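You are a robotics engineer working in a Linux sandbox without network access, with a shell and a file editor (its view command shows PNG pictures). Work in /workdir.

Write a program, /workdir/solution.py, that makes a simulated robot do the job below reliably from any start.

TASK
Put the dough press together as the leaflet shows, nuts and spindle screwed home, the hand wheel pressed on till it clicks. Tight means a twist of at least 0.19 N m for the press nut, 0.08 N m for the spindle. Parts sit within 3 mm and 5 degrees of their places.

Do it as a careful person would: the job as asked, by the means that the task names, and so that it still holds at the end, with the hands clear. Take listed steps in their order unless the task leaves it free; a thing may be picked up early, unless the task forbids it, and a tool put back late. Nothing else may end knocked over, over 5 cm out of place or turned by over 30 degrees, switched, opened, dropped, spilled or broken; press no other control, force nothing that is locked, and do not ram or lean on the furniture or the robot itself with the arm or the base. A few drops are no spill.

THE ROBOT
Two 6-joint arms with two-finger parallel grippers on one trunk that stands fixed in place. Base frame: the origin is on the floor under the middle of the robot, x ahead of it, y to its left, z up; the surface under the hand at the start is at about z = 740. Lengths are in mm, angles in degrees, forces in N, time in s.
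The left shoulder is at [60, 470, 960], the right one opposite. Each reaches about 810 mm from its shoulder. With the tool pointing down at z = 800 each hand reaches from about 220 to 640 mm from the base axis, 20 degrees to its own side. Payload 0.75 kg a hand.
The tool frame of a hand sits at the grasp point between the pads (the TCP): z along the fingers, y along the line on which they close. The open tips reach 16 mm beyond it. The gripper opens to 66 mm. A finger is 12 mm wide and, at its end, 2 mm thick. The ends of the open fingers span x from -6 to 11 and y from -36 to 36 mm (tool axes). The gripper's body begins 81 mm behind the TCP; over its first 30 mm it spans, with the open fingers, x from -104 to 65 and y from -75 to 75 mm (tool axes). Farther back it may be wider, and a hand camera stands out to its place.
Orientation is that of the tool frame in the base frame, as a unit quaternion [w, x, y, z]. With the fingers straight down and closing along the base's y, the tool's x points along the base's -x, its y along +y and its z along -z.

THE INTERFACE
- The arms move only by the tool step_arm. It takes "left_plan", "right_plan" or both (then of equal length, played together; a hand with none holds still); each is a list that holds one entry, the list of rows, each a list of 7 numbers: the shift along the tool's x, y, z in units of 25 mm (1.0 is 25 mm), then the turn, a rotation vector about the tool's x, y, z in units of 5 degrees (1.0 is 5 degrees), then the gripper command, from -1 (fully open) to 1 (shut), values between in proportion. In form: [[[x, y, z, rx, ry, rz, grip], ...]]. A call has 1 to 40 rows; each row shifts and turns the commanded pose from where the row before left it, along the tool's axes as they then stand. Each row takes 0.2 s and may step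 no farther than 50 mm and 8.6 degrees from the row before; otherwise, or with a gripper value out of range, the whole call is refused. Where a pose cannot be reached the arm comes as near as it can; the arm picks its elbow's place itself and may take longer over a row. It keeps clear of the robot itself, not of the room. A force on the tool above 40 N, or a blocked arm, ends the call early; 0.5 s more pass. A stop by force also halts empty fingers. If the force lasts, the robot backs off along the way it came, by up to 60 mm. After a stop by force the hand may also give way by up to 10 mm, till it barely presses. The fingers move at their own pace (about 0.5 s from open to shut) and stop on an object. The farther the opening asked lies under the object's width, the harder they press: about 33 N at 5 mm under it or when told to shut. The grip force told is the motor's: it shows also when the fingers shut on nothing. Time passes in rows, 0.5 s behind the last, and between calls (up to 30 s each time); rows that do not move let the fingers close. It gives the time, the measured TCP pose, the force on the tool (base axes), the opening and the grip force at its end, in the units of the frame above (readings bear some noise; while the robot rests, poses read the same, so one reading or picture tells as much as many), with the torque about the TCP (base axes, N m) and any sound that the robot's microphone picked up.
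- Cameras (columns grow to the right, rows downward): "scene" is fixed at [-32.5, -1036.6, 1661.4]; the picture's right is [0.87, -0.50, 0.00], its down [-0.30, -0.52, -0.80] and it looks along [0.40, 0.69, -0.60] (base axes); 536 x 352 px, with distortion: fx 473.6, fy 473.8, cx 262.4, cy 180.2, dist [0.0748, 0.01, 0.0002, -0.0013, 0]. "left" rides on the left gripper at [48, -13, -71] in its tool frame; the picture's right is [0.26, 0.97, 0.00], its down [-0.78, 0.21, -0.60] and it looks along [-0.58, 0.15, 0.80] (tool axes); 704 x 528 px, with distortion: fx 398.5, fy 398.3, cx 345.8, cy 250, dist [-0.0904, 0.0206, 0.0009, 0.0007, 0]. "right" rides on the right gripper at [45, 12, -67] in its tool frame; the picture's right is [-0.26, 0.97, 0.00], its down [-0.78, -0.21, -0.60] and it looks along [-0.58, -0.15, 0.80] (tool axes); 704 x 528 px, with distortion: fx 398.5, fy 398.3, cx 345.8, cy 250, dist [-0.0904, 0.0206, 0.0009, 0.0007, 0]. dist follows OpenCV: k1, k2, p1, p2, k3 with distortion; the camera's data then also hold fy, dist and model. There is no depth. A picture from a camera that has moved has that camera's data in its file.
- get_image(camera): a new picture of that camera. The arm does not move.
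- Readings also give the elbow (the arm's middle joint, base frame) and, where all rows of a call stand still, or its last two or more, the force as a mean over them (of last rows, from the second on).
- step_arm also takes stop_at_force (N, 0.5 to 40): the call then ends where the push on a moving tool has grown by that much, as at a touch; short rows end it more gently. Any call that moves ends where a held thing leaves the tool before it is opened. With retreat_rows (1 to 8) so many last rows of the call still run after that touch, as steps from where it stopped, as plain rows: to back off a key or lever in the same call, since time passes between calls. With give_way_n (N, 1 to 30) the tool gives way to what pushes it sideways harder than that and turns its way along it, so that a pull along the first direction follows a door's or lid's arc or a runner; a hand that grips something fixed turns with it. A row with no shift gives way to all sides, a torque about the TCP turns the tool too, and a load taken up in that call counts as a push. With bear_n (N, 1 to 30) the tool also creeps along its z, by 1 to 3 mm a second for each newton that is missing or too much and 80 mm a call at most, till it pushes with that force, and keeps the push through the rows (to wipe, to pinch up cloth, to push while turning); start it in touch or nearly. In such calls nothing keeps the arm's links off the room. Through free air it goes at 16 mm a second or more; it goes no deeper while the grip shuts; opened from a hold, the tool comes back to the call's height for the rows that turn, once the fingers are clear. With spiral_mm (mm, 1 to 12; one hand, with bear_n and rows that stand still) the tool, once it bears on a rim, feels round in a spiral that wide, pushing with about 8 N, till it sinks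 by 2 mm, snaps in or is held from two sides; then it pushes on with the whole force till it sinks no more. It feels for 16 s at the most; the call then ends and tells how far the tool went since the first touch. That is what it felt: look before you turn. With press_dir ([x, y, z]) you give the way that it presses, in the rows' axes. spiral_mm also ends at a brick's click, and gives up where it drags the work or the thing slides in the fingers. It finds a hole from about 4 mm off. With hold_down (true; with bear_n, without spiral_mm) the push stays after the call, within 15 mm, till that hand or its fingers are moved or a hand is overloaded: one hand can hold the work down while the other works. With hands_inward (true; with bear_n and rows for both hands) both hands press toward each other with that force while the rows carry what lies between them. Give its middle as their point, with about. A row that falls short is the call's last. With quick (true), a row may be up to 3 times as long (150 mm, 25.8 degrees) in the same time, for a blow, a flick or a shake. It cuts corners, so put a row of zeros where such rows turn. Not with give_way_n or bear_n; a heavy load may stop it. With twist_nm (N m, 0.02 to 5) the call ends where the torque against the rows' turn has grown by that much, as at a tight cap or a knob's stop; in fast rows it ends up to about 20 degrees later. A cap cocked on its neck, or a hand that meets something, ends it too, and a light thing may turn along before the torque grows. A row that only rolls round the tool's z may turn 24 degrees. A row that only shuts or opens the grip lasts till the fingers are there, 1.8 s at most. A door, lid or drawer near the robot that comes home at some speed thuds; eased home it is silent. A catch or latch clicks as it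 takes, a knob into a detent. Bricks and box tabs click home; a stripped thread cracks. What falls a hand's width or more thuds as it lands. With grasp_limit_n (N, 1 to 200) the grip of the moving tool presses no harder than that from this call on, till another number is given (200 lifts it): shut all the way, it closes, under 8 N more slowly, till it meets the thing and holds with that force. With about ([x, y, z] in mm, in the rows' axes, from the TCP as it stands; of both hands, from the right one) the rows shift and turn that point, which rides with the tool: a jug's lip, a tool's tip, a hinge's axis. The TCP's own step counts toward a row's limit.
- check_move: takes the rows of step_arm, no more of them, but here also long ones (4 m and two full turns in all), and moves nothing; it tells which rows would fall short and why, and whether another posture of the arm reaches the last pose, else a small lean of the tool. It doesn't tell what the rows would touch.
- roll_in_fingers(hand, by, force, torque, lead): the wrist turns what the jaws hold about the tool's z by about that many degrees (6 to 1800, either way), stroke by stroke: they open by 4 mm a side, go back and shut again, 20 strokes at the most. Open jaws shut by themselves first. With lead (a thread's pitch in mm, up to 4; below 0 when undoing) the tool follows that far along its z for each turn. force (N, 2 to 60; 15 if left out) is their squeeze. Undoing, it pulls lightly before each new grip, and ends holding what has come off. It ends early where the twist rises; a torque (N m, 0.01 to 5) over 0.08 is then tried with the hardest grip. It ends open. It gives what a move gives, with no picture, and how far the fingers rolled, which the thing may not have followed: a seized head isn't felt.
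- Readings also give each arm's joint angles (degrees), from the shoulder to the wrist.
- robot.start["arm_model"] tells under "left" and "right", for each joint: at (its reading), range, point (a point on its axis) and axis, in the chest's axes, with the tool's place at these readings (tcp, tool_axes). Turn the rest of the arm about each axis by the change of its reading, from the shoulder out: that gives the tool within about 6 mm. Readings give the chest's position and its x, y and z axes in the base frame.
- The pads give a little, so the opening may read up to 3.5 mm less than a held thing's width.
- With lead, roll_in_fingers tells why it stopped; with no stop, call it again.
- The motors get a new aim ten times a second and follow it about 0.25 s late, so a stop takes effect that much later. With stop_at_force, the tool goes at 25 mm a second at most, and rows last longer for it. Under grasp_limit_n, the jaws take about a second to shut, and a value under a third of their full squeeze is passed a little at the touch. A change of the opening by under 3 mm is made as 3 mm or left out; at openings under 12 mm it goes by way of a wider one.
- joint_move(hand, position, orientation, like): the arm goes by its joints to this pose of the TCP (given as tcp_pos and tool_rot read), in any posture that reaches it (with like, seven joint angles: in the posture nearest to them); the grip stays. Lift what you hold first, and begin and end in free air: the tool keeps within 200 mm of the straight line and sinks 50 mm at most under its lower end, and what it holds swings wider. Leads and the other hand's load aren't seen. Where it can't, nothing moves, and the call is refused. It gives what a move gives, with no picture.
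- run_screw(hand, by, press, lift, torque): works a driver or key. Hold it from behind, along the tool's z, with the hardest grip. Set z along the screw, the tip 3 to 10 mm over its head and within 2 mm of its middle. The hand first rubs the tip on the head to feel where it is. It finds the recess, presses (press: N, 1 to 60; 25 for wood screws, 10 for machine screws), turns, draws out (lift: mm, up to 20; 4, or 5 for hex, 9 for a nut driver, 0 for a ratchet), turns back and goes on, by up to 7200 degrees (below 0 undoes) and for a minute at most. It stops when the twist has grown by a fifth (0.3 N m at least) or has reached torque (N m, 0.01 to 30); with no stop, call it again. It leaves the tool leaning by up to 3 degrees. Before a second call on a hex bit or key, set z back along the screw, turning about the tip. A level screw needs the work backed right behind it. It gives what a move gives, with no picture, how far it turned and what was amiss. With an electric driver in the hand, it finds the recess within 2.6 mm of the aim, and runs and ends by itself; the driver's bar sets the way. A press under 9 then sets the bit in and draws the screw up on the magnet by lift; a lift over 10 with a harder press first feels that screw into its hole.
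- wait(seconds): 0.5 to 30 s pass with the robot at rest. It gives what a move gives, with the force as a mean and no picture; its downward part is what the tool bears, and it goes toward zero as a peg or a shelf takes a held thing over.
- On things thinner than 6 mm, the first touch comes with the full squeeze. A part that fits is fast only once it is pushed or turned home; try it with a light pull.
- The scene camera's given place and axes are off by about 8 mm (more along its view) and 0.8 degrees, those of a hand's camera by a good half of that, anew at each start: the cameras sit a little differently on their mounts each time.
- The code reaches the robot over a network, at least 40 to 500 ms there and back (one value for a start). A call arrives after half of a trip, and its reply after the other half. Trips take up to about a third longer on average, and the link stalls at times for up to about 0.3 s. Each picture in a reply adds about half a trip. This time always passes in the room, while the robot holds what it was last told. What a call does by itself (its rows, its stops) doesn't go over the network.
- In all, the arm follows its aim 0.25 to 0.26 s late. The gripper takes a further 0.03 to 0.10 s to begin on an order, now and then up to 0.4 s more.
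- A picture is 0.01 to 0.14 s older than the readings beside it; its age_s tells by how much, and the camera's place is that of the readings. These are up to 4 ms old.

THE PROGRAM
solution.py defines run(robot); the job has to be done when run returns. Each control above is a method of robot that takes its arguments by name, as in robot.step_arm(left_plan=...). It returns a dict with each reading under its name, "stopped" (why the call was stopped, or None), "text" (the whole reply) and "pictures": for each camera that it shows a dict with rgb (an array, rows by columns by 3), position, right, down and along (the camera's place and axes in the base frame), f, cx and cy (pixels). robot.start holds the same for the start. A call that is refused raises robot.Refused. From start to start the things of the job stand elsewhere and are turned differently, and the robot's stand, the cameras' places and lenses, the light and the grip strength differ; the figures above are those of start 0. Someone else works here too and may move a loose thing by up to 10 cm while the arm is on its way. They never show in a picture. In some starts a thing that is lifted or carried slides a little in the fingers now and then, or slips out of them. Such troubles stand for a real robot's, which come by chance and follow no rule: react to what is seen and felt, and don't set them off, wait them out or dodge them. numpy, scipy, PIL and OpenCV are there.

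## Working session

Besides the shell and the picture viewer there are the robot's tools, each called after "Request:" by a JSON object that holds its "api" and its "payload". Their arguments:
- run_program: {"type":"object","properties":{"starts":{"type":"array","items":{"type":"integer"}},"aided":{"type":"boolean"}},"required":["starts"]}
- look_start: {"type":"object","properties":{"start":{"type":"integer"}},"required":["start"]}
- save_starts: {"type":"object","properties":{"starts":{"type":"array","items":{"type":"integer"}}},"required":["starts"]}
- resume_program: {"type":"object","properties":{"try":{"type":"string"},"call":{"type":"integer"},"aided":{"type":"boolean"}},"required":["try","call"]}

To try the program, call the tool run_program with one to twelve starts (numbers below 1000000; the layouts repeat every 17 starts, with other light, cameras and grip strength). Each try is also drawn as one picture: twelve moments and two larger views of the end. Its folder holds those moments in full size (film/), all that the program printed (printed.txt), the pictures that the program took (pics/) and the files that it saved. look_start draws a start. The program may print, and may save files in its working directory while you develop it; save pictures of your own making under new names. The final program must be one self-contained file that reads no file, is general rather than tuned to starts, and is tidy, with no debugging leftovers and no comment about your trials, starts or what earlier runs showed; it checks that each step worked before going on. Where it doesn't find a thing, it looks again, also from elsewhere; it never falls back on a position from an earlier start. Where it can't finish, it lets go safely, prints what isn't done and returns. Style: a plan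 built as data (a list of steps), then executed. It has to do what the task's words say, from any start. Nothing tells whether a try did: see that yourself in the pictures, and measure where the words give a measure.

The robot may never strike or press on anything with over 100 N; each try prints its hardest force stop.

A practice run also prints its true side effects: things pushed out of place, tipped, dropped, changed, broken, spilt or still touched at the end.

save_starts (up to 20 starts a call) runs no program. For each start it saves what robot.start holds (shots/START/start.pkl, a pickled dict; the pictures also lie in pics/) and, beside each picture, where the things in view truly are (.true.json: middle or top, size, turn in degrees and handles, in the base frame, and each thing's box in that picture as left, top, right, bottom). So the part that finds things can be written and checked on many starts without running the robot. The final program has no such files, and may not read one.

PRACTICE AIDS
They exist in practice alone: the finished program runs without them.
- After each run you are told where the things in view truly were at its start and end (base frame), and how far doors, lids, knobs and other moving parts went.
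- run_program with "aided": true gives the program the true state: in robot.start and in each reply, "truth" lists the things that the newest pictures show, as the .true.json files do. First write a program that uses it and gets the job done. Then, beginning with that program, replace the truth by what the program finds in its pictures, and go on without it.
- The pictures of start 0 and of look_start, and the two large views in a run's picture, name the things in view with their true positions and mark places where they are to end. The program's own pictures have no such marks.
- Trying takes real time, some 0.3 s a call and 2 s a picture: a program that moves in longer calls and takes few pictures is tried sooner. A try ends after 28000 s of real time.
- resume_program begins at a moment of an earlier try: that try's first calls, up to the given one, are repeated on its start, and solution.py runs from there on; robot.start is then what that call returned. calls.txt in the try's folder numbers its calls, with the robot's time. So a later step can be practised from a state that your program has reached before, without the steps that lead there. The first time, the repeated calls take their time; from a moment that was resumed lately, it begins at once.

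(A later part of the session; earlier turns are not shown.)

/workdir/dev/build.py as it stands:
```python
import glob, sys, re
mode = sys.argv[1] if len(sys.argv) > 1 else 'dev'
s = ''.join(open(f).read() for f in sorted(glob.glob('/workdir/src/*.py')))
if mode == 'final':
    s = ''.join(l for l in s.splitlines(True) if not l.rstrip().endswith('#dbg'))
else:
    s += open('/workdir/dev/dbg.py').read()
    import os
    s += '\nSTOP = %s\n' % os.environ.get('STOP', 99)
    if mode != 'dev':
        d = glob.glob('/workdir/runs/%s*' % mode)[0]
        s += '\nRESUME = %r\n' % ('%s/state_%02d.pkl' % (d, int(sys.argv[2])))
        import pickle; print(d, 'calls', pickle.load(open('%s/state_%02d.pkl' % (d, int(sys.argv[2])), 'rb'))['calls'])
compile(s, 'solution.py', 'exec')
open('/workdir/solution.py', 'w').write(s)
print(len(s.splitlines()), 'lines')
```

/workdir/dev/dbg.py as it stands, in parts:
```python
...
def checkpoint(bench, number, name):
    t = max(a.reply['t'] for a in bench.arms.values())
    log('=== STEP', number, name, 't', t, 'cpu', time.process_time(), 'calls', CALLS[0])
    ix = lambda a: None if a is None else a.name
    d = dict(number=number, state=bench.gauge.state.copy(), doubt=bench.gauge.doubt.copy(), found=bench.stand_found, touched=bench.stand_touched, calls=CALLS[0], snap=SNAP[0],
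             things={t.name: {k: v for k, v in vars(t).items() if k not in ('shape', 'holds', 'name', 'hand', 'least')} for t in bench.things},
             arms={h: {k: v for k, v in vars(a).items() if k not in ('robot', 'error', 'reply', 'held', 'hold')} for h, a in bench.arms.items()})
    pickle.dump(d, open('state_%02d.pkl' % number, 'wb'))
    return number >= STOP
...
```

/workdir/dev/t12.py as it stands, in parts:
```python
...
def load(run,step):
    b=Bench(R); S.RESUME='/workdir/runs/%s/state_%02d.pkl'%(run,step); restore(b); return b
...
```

Request:
{"api": "run_program", "payload": {"starts": [40,41,42,43,44,45,46,47,48,49], "aided": true}}

```text
start 40: the program crashed; ended at 0 s after 0 calls; force stops 0; side effects: none; picture: runs/018_start40/film.png
truly, at the start (base frame, mm): press stand middle [528.0, -21.0, 823.0], turned -107.0 degrees; ribbon die middle [413.0, 307.0, 752.0], turned 153.0 degrees; noodle die middle [458.0, 222.0, 752.0], turned -39.0 degrees; press barrel middle [553.0, 363.0, 773.0], turned 14.0 degrees; piston middle [574.0, 189.0, 776.0], turned 14.0 degrees; yoke middle [580.0, -290.0, 754.0], turned -90.0 degrees; press nut middle [323.0, -135.0, 747.0], turned 44.0 degrees; press nut middle [440.0, -187.0, 751.0], turned -96.0 degrees; spindle middle [471.0, -256.0, 754.0], turned -146.0 degrees; hand wheel middle [491.0, -348.0, 752.0], turned -3.0 degrees; yoke tray middle [510.0, -290.0, 752.0], turned -90.0 degrees; barrel tray middle [512.0, 268.0, 747.0], turned -93.0 degrees; press leaflet middle [780.0, -10.0, 873.0], turned -90.0 degrees
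truly, at the end (base frame, mm): press stand middle [528.0, -21.0, 823.0], turned -107.0 degrees; ribbon die middle [413.0, 307.0, 752.0], turned 153.0 degrees; noodle die middle [458.0, 222.0, 752.0], turned -39.0 degrees; press barrel middle [553.0, 363.0, 773.0], turned 14.0 degrees; piston middle [574.0, 189.0, 776.0], turned 14.0 degrees; yoke middle [580.0, -290.0, 754.0], turned -90.0 degrees; press nut middle [323.0, -135.0, 747.0], turned 44.0 degrees; press nut middle [440.0, -187.0, 751.0], turned -96.0 degrees; spindle middle [471.0, -256.0, 754.0], turned -146.0 degrees; hand wheel middle [491.0, -348.0, 752.0], turned -3.0 degrees; yoke tray middle [510.0, -290.0, 752.0], turned -90.0 degrees; barrel tray middle [512.0, 268.0, 747.0], turned -93.0 degrees; press leaflet middle [780.0, -10.0, 873.0], turned -90.0 degrees
Traceback (most recent call last):
  File "solution.py", line 1989, in run
    plain_run(robot)
    ~~~~~~~~~^^^^^^^
  File "solution.py", line 1914, in run
    checkpoint(bench, len(PLAN) - len(undone), undone[0][0])  #dbg
    ~~~~~~~~~~^^^^^^^^^^^^^^^^^^^^^^^^^^^^^^^^^^^^^^^^^^^^^^
  File "solution.py", line 1950, in checkpoint
    pickle.dump(d, open('state_%02d.pkl' % number, 'wb'))
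    ~~~~~~~~~~~^^^^^^^^^^^^^^^^^^^^^^^^^^^^^^^^^^^^^^^^^^
_pickle.PicklingError: Can't pickle <class '<run_path>.Hold'>: import of module '<run_path>' failed

start 41: the program crashed; ended at 0 s after 0 calls; force stops 0; side effects: none; picture: runs/018_start41/film.png
truly, at the start (base frame, mm): press stand middle [406.0, 27.0, 823.0], turned -73.0 degrees; ribbon die middle [461.0, 357.0, 752.0], turned 140.0 degrees; noodle die middle [402.0, 201.0, 752.0], turned 95.0 degrees; press barrel middle [582.0, 354.0, 773.0], turned -121.0 degrees; piston middle [532.0, 220.0, 776.0], turned 108.0 degrees; yoke middle [572.0, -345.0, 754.0], turned -125.0 degrees; press nut middle [323.0, -125.0, 747.0], turned -73.0 degrees; press nut middle [334.0, -187.0, 747.0], turned 32.0 degrees; spindle middle [394.0, -385.0, 754.0], turned 1.0 degrees; hand wheel middle [481.0, -194.0, 752.0], turned -171.0 degrees; yoke tray middle [510.0, -290.0, 752.0], turned -90.0 degrees; barrel tray middle [510.0, 270.0, 747.0], turned -90.0 degrees
truly, at the end (base frame, mm): press stand middle [406.0, 27.0, 823.0], turned -73.0 degrees; ribbon die middle [461.0, 357.0, 752.0], turned 140.0 degrees; noodle die middle [402.0, 201.0, 752.0], turned 95.0 degrees; press barrel middle [582.0, 354.0, 773.0], turned -121.0 degrees; piston middle [532.0, 220.0, 776.0], turned 108.0 degrees; yoke middle [572.0, -345.0, 754.0], turned -125.0 degrees; press nut middle [323.0, -125.0, 747.0], turned -73.0 degrees; press nut middle [334.0, -187.0, 747.0], turned 32.0 degrees; spindle middle [394.0, -385.0, 754.0], turned 1.0 degrees; hand wheel middle [481.0, -194.0, 752.0], turned -171.0 degrees; yoke tray middle [510.0, -290.0, 752.0], turned -90.0 degrees; barrel tray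 middle [510.0, 270.0, 747.0], turned -90.0 degrees
Traceback (most recent call last):
  File "solution.py", line 1989, in run
    plain_run(robot)
    ~~~~~~~~~^^^^^^^
  File "solution.py", line 1914, in run
    checkpoint(bench, len(PLAN) - len(undone), undone[0][0])  #dbg
    ~~~~~~~~~~^^^^^^^^^^^^^^^^^^^^^^^^^^^^^^^^^^^^^^^^^^^^^^
  File "solution.py", line 1950, in checkpoint
    pickle.dump(d, open('state_%02d.pkl' % number, 'wb'))
    ~~~~~~~~~~~^^^^^^^^^^^^^^^^^^^^^^^^^^^^^^^^^^^^^^^^^^
_pickle.PicklingError: Can't pickle <class '<run_path>.Hold'>: import of module '<run_path>' failed

start 42: the program crashed; ended at 0 s after 0 calls; force stops 0; side effects: none; picture: runs/018_start42/film.png
truly, at the start (base frame, mm): press stand middle [596.0, 138.0, 823.0], turned 93.0 degrees; ribbon die middle [476.0, 405.0, 752.0], turned 1.0 degrees; noodle die middle [532.0, 312.0, 752.0], turned 163.0 degrees; press barrel middle [575.0, 454.0, 773.0], turned 80.0 degrees; piston middle [662.0, 348.0, 776.0], turned 76.0 degrees; yoke middle [685.0, -168.0, 754.0], turned 103.0 degrees; press nut middle [438.0, -38.0, 747.0], turned 140.0 degrees; press nut middle [347.0, -101.0, 747.0], turned -148.0 degrees; spindle middle [545.0, -121.0, 754.0], turned 72.0 degrees; hand wheel middle [584.0, -262.0, 752.0], turned -61.0 degrees; barrel tray middle [559.0, 384.0, 747.0], turned -90.0 degrees; yoke tray middle [575.0, -202.0, 752.0], turned -89.0 degrees; teal t-shirt middle [516.0, 645.0, 775.0], its own corners (two of the hem, then the upper outer ends) [[582.0, 641.0, 741.0], [524.0, 640.0, 741.0], [482.0, 739.0, 741.0], [571.0, 567.0, 746.0]], the middle of its top edge [429.0, 646.0, 748.0], 19% lying open
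truly, at the end (base frame, mm): press stand middle [596.0, 138.0, 823.0], turned 93.0 degrees; ribbon die middle [476.0, 405.0, 752.0], turned 1.0 degrees; noodle die middle [532.0, 312.0, 752.0], turned 163.0 degrees; press barrel middle [575.0, 454.0, 773.0], turned 80.0 degrees; piston middle [662.0, 348.0, 776.0], turned 76.0 degrees; yoke middle [685.0, -168.0, 754.0], turned 103.0 degrees; press nut middle [438.0, -38.0, 747.0], turned 140.0 degrees; press nut middle [347.0, -101.0, 747.0], turned -148.0 degrees; spindle middle [545.0, -121.0, 754.0], turned 72.0 degrees; hand wheel middle [584.0, -262.0, 752.0], turned -61.0 degrees; barrel tray middle [559.0, 384.0, 747.0], turned -90.0 degrees; yoke tray middle [575.0, -202.0, 752.0], turned -89.0 degrees; teal t-shirt middle [516.0, 645.0, 775.0], its own corners (two of the hem, then the upper outer ends) [[582.0, 641.0, 741.0], [524.0, 640.0, 741.0], [482.0, 739.0, 741.0], [571.0, 567.0, 746.0]], the middle of its top edge [429.0, 646.0, 748.0], 19% lying open
Traceback (most recent call last):
  File "solution.py", line 1989, in run
    plain_run(robot)
    ~~~~~~~~~^^^^^^^
  File "solution.py", line 1914, in run
    checkpoint(bench, len(PLAN) - len(undone), undone[0][0])  #dbg
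    ~~~~~~~~~~^^^^^^^^^^^^^^^^^^^^^^^^^^^^^^^^^^^^^^^^^^^^^^
  File "solution.py", line 1950, in checkpoint
    pickle.dump(d, open('state_%02d.pkl' % number, 'wb'))
    ~~~~~~~~~~~^^^^^^^^^^^^^^^^^^^^^^^^^^^^^^^^^^^^^^^^^^
_pickle.PicklingError: Can't pickle <class '<run_path>.Hold'>: import of module '<run_path>' failed

start 43: the program crashed; ended at 0 s after 0 calls; force stops 0; side effects: none; picture: runs/018_start43/film.png
truly, at the start (base frame, mm): press stand middle [533.0, 4.0, 823.0], turned -85.0 degrees; ribbon die middle [478.0, 379.0, 752.0], turned -170.0 degrees; noodle die middle [441.0, 252.0, 752.0], turned 141.0 degrees; press barrel middle [567.0, 298.0, 773.0], turned 101.0 degrees; piston middle [549.0, 369.0, 776.0], turned 6.0 degrees; yoke middle [634.0, -344.0, 754.0], turned 32.0 degrees; press nut middle [445.0, -187.0, 751.0], turned -8.0 degrees; press nut middle [438.0, -272.0, 751.0], turned 165.0 degrees; spindle middle [640.0, -243.0, 754.0], turned 55.0 degrees; hand wheel middle [493.0, -386.0, 752.0], turned -168.0 degrees; yoke tray middle [560.0, -290.0, 752.0], turned -90.0 degrees; barrel tray middle [548.0, 280.0, 747.0], turned -95.0 degrees
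truly, at the end (base frame, mm): press stand middle [533.0, 4.0, 823.0], turned -85.0 degrees; ribbon die middle [478.0, 379.0, 752.0], turned -170.0 degrees; noodle die middle [441.0, 252.0, 752.0], turned 141.0 degrees; press barrel middle [567.0, 298.0, 773.0], turned 101.0 degrees; piston middle [549.0, 369.0, 776.0], turned 6.0 degrees; yoke middle [634.0, -344.0, 754.0], turned 32.0 degrees; press nut middle [445.0, -187.0, 751.0], turned -8.0 degrees; press nut middle [438.0, -272.0, 751.0], turned 165.0 degrees; spindle middle [640.0, -243.0, 754.0], turned 55.0 degrees; hand wheel middle [493.0, -386.0, 752.0], turned -168.0 degrees; yoke tray middle [560.0, -290.0, 752.0], turned -90.0 degrees; barrel tray middle [548.0, 280.0, 747.0], turned -95.0 degrees
Traceback (most recent call last):
  File "solution.py", line 1989, in run
    plain_run(robot)
    ~~~~~~~~~^^^^^^^
  File "solution.py", line 1914, in run
    checkpoint(bench, len(PLAN) - len(undone), undone[0][0])  #dbg
    ~~~~~~~~~~^^^^^^^^^^^^^^^^^^^^^^^^^^^^^^^^^^^^^^^^^^^^^^
  File "solution.py", line 1950, in checkpoint
    pickle.dump(d, open('state_%02d.pkl' % number, 'wb'))
    ~~~~~~~~~~~^^^^^^^^^^^^^^^^^^^^^^^^^^^^^^^^^^^^^^^^^^
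_pickle.PicklingError: Can't pickle <class '<run_path>.Hold'>: import of module '<run_path>' failed

start 44: the program crashed; ended at 0 s after 0 calls; force stops 0; side effects: none; picture: runs/018_start44/film.png
truly, at the start (base frame, mm): press stand middle [487.0, -21.0, 823.0], turned -92.0 degrees; ribbon die middle [438.0, 270.0, 752.0], turned -96.0 degrees; noodle die middle [421.0, 194.0, 752.0], turned 50.0 degrees; press barrel middle [573.0, 214.0, 773.0], turned 98.0 degrees; piston middle [536.0, 116.0, 776.0], turned 76.0 degrees; yoke middle [586.0, -349.0, 754.0], turned -89.0 degrees; press nut middle [338.0, -177.0, 747.0], turned 24.0 degrees; press nut middle [269.0, -202.0, 747.0], turned -9.0 degrees; spindle middle [643.0, -405.0, 754.0], turned -80.0 degrees; hand wheel middle [476.0, -448.0, 752.0], turned -122.0 degrees; barrel tray middle [502.0, 213.0, 747.0], turned -96.0 degrees; yoke tray middle [516.0, -351.0, 752.0], turned -89.0 degrees
truly, at the end (base frame, mm): press stand middle [487.0, -21.0, 823.0], turned -92.0 degrees; ribbon die middle [438.0, 270.0, 752.0], turned -96.0 degrees; noodle die middle [421.0, 194.0, 752.0], turned 50.0 degrees; press barrel middle [573.0, 214.0, 773.0], turned 98.0 degrees; piston middle [536.0, 116.0, 776.0], turned 76.0 degrees; yoke middle [586.0, -349.0, 754.0], turned -89.0 degrees; press nut middle [338.0, -177.0, 747.0], turned 24.0 degrees; press nut middle [269.0, -202.0, 747.0], turned -9.0 degrees; spindle middle [643.0, -405.0, 754.0], turned -80.0 degrees; hand wheel middle [476.0, -448.0, 752.0], turned -122.0 degrees; barrel tray middle [502.0, 213.0, 747.0], turned -96.0 degrees; yoke tray middle [516.0, -351.0, 752.0], turned -89.0 degrees
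Traceback (most recent call last):
  File "solution.py", line 1989, in run
    plain_run(robot)
    ~~~~~~~~~^^^^^^^
  File "solution.py", line 1914, in run
    checkpoint(bench, len(PLAN) - len(undone), undone[0][0])  #dbg
    ~~~~~~~~~~^^^^^^^^^^^^^^^^^^^^^^^^^^^^^^^^^^^^^^^^^^^^^^
  File "solution.py", line 1950, in checkpoint
    pickle.dump(d, open('state_%02d.pkl' % number, 'wb'))
    ~~~~~~~~~~~^^^^^^^^^^^^^^^^^^^^^^^^^^^^^^^^^^^^^^^^^^
_pickle.PicklingError: Can't pickle <class '<run_path>.Hold'>: import of module '<run_path>' failed

start 45: the program crashed; ended at 0 s after 0 calls; force stops 0; side effects: none; picture: runs/018_start45/film.png
truly, at the start (base frame, mm): press stand middle [500.0, 56.0, 823.0], turned -75.0 degrees; ribbon die middle [436.0, 357.0, 752.0], turned 49.0 degrees; noodle die middle [427.0, 252.0, 752.0], turned 146.0 degrees; press barrel middle [536.0, 393.0, 773.0], turned -79.0 degrees; piston middle [584.0, 326.0, 776.0], turned -40.0 degrees; yoke middle [567.0, -257.0, 754.0], turned -89.0 degrees; press nut middle [394.0, -93.0, 747.0], turned 125.0 degrees; press nut middle [374.0, -233.0, 751.0], turned 125.0 degrees; spindle middle [497.0, -265.0, 754.0], turned 180.0 degrees; hand wheel middle [437.0, -312.0, 752.0], turned 42.0 degrees; barrel tray middle [496.0, 334.0, 747.0], turned -79.0 degrees; yoke tray middle [497.0, -257.0, 752.0], turned -89.0 degrees
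truly, at the end (base frame, mm): press stand middle [500.0, 56.0, 823.0], turned -75.0 degrees; ribbon die middle [436.0, 357.0, 752.0], turned 49.0 degrees; noodle die middle [427.0, 252.0, 752.0], turned 146.0 degrees; press barrel middle [536.0, 393.0, 773.0], turned -79.0 degrees; piston middle [584.0, 326.0, 776.0], turned -40.0 degrees; yoke middle [567.0, -257.0, 754.0], turned -89.0 degrees; press nut middle [394.0, -93.0, 747.0], turned 125.0 degrees; press nut middle [374.0, -233.0, 751.0], turned 125.0 degrees; spindle middle [497.0, -265.0, 754.0], turned 180.0 degrees; hand wheel middle [437.0, -312.0, 752.0], turned 42.0 degrees; barrel tray middle [496.0, 334.0, 747.0], turned -79.0 degrees; yoke tray middle [497.0, -257.0, 752.0], turned -89.0 degrees
Traceback (most recent call last):
  File "solution.py", line 1989, in run
    plain_run(robot)
    ~~~~~~~~~^^^^^^^
  File "solution.py", line 1914, in run
    checkpoint(bench, len(PLAN) - len(undone), undone[0][0])  #dbg
    ~~~~~~~~~~^^^^^^^^^^^^^^^^^^^^^^^^^^^^^^^^^^^^^^^^^^^^^^
  File "solution.py", line 1950, in checkpoint
    pickle.dump(d, open('state_%02d.pkl' % number, 'wb'))
    ~~~~~~~~~~~^^^^^^^^^^^^^^^^^^^^^^^^^^^^^^^^^^^^^^^^^^
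_pickle.PicklingError: Can't pickle <class '<run_path>.Hold'>: import of module '<run_path>' failed

start 46: the program crashed; ended at 0 s after 0 calls; force stops 0; side effects: none; picture: runs/018_start46/film.png
truly, at the start (base frame, mm): press stand middle [609.0, 112.0, 823.0], turned -96.0 degrees; ribbon die middle [448.0, 393.0, 752.0], turned 172.0 degrees; noodle die middle [585.0, 300.0, 752.0], turned 177.0 degrees; press barrel middle [553.0, 448.0, 773.0], turned 167.0 degrees; piston middle [673.0, 285.0, 776.0], turned -169.0 degrees; yoke middle [632.0, -254.0, 754.0], turned -81.0 degrees; press nut middle [441.0, -41.0, 747.0], turned 54.0 degrees; press nut middle [325.0, -39.0, 747.0], turned -30.0 degrees; spindle middle [425.0, -281.0, 754.0], turned -76.0 degrees; hand wheel middle [551.0, -195.0, 752.0], turned -101.0 degrees; yoke tray middle [544.0, -214.0, 752.0], turned -87.0 degrees
truly, at the end (base frame, mm): press stand middle [609.0, 112.0, 823.0], turned -96.0 degrees; ribbon die middle [448.0, 393.0, 752.0], turned 172.0 degrees; noodle die middle [585.0, 300.0, 752.0], turned 177.0 degrees; press barrel middle [553.0, 448.0, 773.0], turned 167.0 degrees; piston middle [673.0, 285.0, 776.0], turned -169.0 degrees; yoke middle [632.0, -254.0, 754.0], turned -81.0 degrees; press nut middle [441.0, -41.0, 747.0], turned 54.0 degrees; press nut middle [325.0, -39.0, 747.0], turned -30.0 degrees; spindle middle [425.0, -281.0, 754.0], turned -76.0 degrees; hand wheel middle [551.0, -195.0, 752.0], turned -101.0 degrees; yoke tray middle [544.0, -214.0, 752.0], turned -87.0 degrees
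Traceback (most recent call last):
  File "solution.py", line 1989, in run
    plain_run(robot)
    ~~~~~~~~~^^^^^^^
  File "solution.py", line 1914, in run
    checkpoint(bench, len(PLAN) - len(undone), undone[0][0])  #dbg
    ~~~~~~~~~~^^^^^^^^^^^^^^^^^^^^^^^^^^^^^^^^^^^^^^^^^^^^^^
  File "solution.py", line 1950, in checkpoint
    pickle.dump(d, open('state_%02d.pkl' % number, 'wb'))
    ~~~~~~~~~~~^^^^^^^^^^^^^^^^^^^^^^^^^^^^^^^^^^^^^^^^^^
_pickle.PicklingError: Can't pickle <class '<run_path>.Hold'>: import of module '<run_path>' failed

start 47: the program crashed; ended at 0 s after 0 calls; force stops 0; side effects: none; picture: runs/018_start47/film.png
truly, at the start (base frame, mm): press stand middle [411.0, -28.0, 823.0], turned -68.0 degrees; ribbon die middle [450.0, 304.0, 752.0], turned 111.0 degrees; noodle die middle [488.0, 188.0, 752.0], turned -1.0 degrees; press barrel middle [596.0, 271.0, 773.0], turned -29.0 degrees; piston middle [396.0, 203.0, 776.0], turned 40.0 degrees; yoke middle [605.0, -167.0, 755.0], turned -92.0 degrees; press nut middle [412.0, -229.0, 751.0], turned -53.0 degrees; press nut middle [271.0, -241.0, 747.0], turned -91.0 degrees; spindle middle [524.0, -380.0, 754.0], turned 145.0 degrees; hand wheel middle [505.0, -303.0, 752.0], turned 113.0 degrees; yoke tray middle [516.0, -280.0, 752.0], turned -92.0 degrees; barrel tray middle [509.0, 231.0, 747.0], turned -89.0 degrees
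truly, at the end (base frame, mm): press stand middle [411.0, -28.0, 823.0], turned -68.0 degrees; ribbon die middle [450.0, 304.0, 752.0], turned 111.0 degrees; noodle die middle [488.0, 188.0, 752.0], turned -1.0 degrees; press barrel middle [596.0, 271.0, 773.0], turned -29.0 degrees; piston middle [396.0, 203.0, 776.0], turned 40.0 degrees; yoke middle [605.0, -167.0, 755.0], turned -92.0 degrees; press nut middle [412.0, -229.0, 751.0], turned -53.0 degrees; press nut middle [271.0, -241.0, 747.0], turned -91.0 degrees; spindle middle [524.0, -380.0, 754.0], turned 145.0 degrees; hand wheel middle [505.0, -303.0, 752.0], turned 113.0 degrees; yoke tray middle [516.0, -280.0, 752.0], turned -92.0 degrees; barrel tray middle [509.0, 231.0, 747.0], turned -89.0 degrees
Traceback (most recent call last):
  File "solution.py", line 1989, in run
    plain_run(robot)
    ~~~~~~~~~^^^^^^^
  File "solution.py", line 1914, in run
    checkpoint(bench, len(PLAN) - len(undone), undone[0][0])  #dbg
    ~~~~~~~~~~^^^^^^^^^^^^^^^^^^^^^^^^^^^^^^^^^^^^^^^^^^^^^^
  File "solution.py", line 1950, in checkpoint
    pickle.dump(d, open('state_%02d.pkl' % number, 'wb'))
    ~~~~~~~~~~~^^^^^^^^^^^^^^^^^^^^^^^^^^^^^^^^^^^^^^^^^^
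_pickle.PicklingError: Can't pickle <class '<run_path>.Hold'>: import of module '<run_path>' failed

start 48: the program crashed; ended at 0 s after 0 calls; force stops 0; side effects: none; picture: runs/018_start48/film.png
truly, at the start (base frame, mm): press stand middle [438.0, 4.0, 823.0], turned 109.0 degrees; ribbon die middle [531.0, 311.0, 752.0], turned 63.0 degrees; noodle die middle [406.0, 183.0, 752.0], turned -43.0 degrees; press barrel middle [495.0, 174.0, 773.0], turned 153.0 degrees; piston middle [389.0, 279.0, 776.0], turned -76.0 degrees; yoke middle [587.0, -276.0, 754.0], turned 95.0 degrees; press nut middle [310.0, -201.0, 747.0], turned -153.0 degrees; press nut middle [434.0, -134.0, 747.0], turned 112.0 degrees; spindle middle [416.0, -371.0, 754.0], turned 93.0 degrees; hand wheel middle [499.0, -370.0, 752.0], turned 7.0 degrees; yoke tray middle [510.0, -290.0, 752.0], turned -90.0 degrees; barrel tray middle [499.0, 272.0, 747.0], turned -77.0 degrees
truly, at the end (base frame, mm): press stand middle [438.0, 4.0, 823.0], turned 109.0 degrees; ribbon die middle [531.0, 311.0, 752.0], turned 63.0 degrees; noodle die middle [406.0, 183.0, 752.0], turned -43.0 degrees; press barrel middle [495.0, 174.0, 773.0], turned 153.0 degrees; piston middle [389.0, 279.0, 776.0], turned -76.0 degrees; yoke middle [587.0, -276.0, 754.0], turned 95.0 degrees; press nut middle [310.0, -201.0, 747.0], turned -153.0 degrees; press nut middle [434.0, -134.0, 747.0], turned 112.0 degrees; spindle middle [416.0, -371.0, 754.0], turned 93.0 degrees; hand wheel middle [499.0, -370.0, 752.0], turned 7.0 degrees; yoke tray middle [510.0, -290.0, 752.0], turned -90.0 degrees; barrel tray middle [499.0, 272.0, 747.0], turned -77.0 degrees
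Traceback (most recent call last):
  File "solution.py", line 1989, in run
    plain_run(robot)
    ~~~~~~~~~^^^^^^^
  File "solution.py", line 1914, in run
    checkpoint(bench, len(PLAN) - len(undone), undone[0][0])  #dbg
    ~~~~~~~~~~^^^^^^^^^^^^^^^^^^^^^^^^^^^^^^^^^^^^^^^^^^^^^^
  File "solution.py", line 1950, in checkpoint
    pickle.dump(d, open('state_%02d.pkl' % number, 'wb'))
    ~~~~~~~~~~~^^^^^^^^^^^^^^^^^^^^^^^^^^^^^^^^^^^^^^^^^^
_pickle.PicklingError: Can't pickle <class '<run_path>.Hold'>: import of module '<run_path>' failed

start 49: the program crashed; ended at 0 s after 0 calls; force stops 0; side effects: none; picture: runs/018_start49/film.png
truly, at the start (base frame, mm): press stand middle [472.0, 122.0, 823.0], turned 32.0 degrees; ribbon die middle [488.0, 411.0, 752.0], turned 138.0 degrees; noodle die middle [539.0, 325.0, 752.0], turned -22.0 degrees; press barrel middle [585.0, 490.0, 773.0], turned -108.0 degrees; piston middle [453.0, 316.0, 776.0], turned 137.0 degrees; yoke middle [633.0, -210.0, 754.0], turned -91.0 degrees; press nut middle [440.0, -111.0, 751.0], turned -47.0 degrees; press nut middle [459.0, -30.0, 747.0], turned 110.0 degrees; spindle middle [646.0, -102.0, 754.0], turned -171.0 degrees; hand wheel middle [566.0, -282.0, 752.0], turned 174.0 degrees; barrel tray middle [552.0, 396.0, 747.0], turned -85.0 degrees; yoke tray middle [563.0, -209.0, 752.0], turned -91.0 degrees
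truly, at the end (base frame, mm): press stand middle [472.0, 122.0, 823.0], turned 32.0 degrees; ribbon die middle [488.0, 411.0, 752.0], turned 138.0 degrees; noodle die middle [539.0, 325.0, 752.0], turned -22.0 degrees; press barrel middle [585.0, 490.0, 773.0], turned -108.0 degrees; piston middle [453.0, 316.0, 776.0], turned 137.0 degrees; yoke middle [633.0, -210.0, 754.0], turned -91.0 degrees; press nut middle [440.0, -111.0, 751.0], turned -47.0 degrees; press nut middle [459.0, -30.0, 747.0], turned 110.0 degrees; spindle middle [646.0, -102.0, 754.0], turned -171.0 degrees; hand wheel middle [566.0, -282.0, 752.0], turned 174.0 degrees; barrel tray middle [552.0, 396.0, 747.0], turned -85.0 degrees; yoke tray middle [563.0, -209.0, 752.0], turned -91.0 degrees
Traceback (most recent call last):
  File "solution.py", line 1989, in run
    plain_run(robot)
    ~~~~~~~~~^^^^^^^
  File "solution.py", line 1914, in run
    checkpoint(bench, len(PLAN) - len(undone), undone[0][0])  #dbg
    ~~~~~~~~~~^^^^^^^^^^^^^^^^^^^^^^^^^^^^^^^^^^^^^^^^^^^^^^
  File "solution.py", line 1950, in checkpoint
    pickle.dump(d, open('state_%02d.pkl' % number, 'wb'))
    ~~~~~~~~~~~^^^^^^^^^^^^^^^^^^^^^^^^^^^^^^^^^^^^^^^^^^
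_pickle.PicklingError: Can't pickle <class '<run_path>.Hold'>: import of module '<run_path>' failed
```

```bash
cd /workdir; sed -i "s/if k not in ('shape', 'holds', 'name', 'hand', 'least')/if k not in ('shape', 'holds', 'grabs', 'name', 'hand', 'least')/" dev/dbg.py; cat > dev/smoke.py <<'E'
"""Undefined names, and a run against a blind kinematic robot."""
import runpy, pickle, os, dis, builtins, types, tempfile, numpy as np, copy, ast
src=open('/workdir/solution.py').read(); os.chdir(tempfile.mkdtemp())
g=runpy.run_path('/workdir/solution.py'); g=g['run'].__globals__
def walk(c):
    yield c
    for k in c.co_consts:
        if isinstance(k,types.CodeType): yield from walk(k)
codes=list(walk(compile(src,'s','exec'))); used=set()
for c in codes:
    for i in dis.get_instructions(c):
        if i.opname in('LOAD_GLOBAL','LOAD_NAME'): used.add(i.argval)
        if i.opname=='LOAD_GLOBAL' and i.argval not in g and not hasattr(builtins,i.argval): print('UNDEFINED',i.argval,c.co_name)
print('unused:',[k for k in g if k not in used and not k.startswith('__') and k!='run'])
tree=ast.parse(src); attrs={n.attr for n in ast.walk(tree) if isinstance(n,ast.Attribute) and isinstance(n.ctx,ast.Load)}
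print('unused methods:',[f.name for c in ast.walk(tree) if isinstance(c,ast.ClassDef) for f in c.body if isinstance(f,ast.FunctionDef) and f.name not in attrs and not f.name.startswith('__')])
class R:
    class Refused(Exception): pass
    def __init__(s):
        s.start=pickle.load(open('/workdir/shots/0/start.pkl','rb')); s.r={k:v for k,v in s.start.items() if k!='pictures'}; s.r.update(stopped=None,text='')
        s.T={h:g['frame'](g['from_quaternion'](s.r[h+'_tool_rot']),s.r[h+'_tcp_pos']) for h in('left','right')}
        s.M={h:g['inv'](s.T[h])@g['View'](s.start['pictures'][h]).told for h in s.T}
    def out(s):
        for h,T in s.T.items(): s.r[h+'_tcp_pos']=T[:3,3].tolist(); s.r[h+'_tool_rot']=g['to_quaternion'](T[:3,:3])
        return dict(s.r)
    def wait(s,**k): return s.out()
    def joint_move(s,hand,position,orientation): s.T[hand]=g['frame'](g['from_quaternion'](orientation),position); return s.out()
    def step_arm(s,left_plan=None,right_plan=None,**k):
        h='left' if left_plan else 'right'
        for r in (left_plan or right_plan)[0]: s.T[h]=s.T[h]@g['nudge'](np.r_[np.array(r[:3])*25,np.array(r[3:6])*5]); s.r[h+'_finger_gap']=33*(1-r[6])
        return s.out()
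    def get_image(s,camera):
        C=s.T[camera]@s.M[camera]; p=dict(s.start['pictures'][camera]); p.update(position=C[:3,3],right=C[:3,0],down=C[:3,1],along=C[:3,2])
        return dict(s.out(),pictures={camera:p})
g['TRIES']=1
g['run'](R())
E
python dev/build.py; time python dev/smoke.py
```

```text
1991 lines
unused: ['Rx', 'os', 'sys']
unused methods: []
Trying to check the hand cameras: the left camera does not show the fingers
Not done: check the hand cameras; look over the left side; look over the right side; slide the stand within reach; lay the noodle die in the cradle; lay the ribbon die in its ring; set the barrel on the die; put the piston in the barrel; put the yoke on the studs; screw the first nut home; screw the second nut home; screw the spindle home; press the hand wheel on
real	0m2.794s
user	0m2.616s
sys	0m0.264s
```

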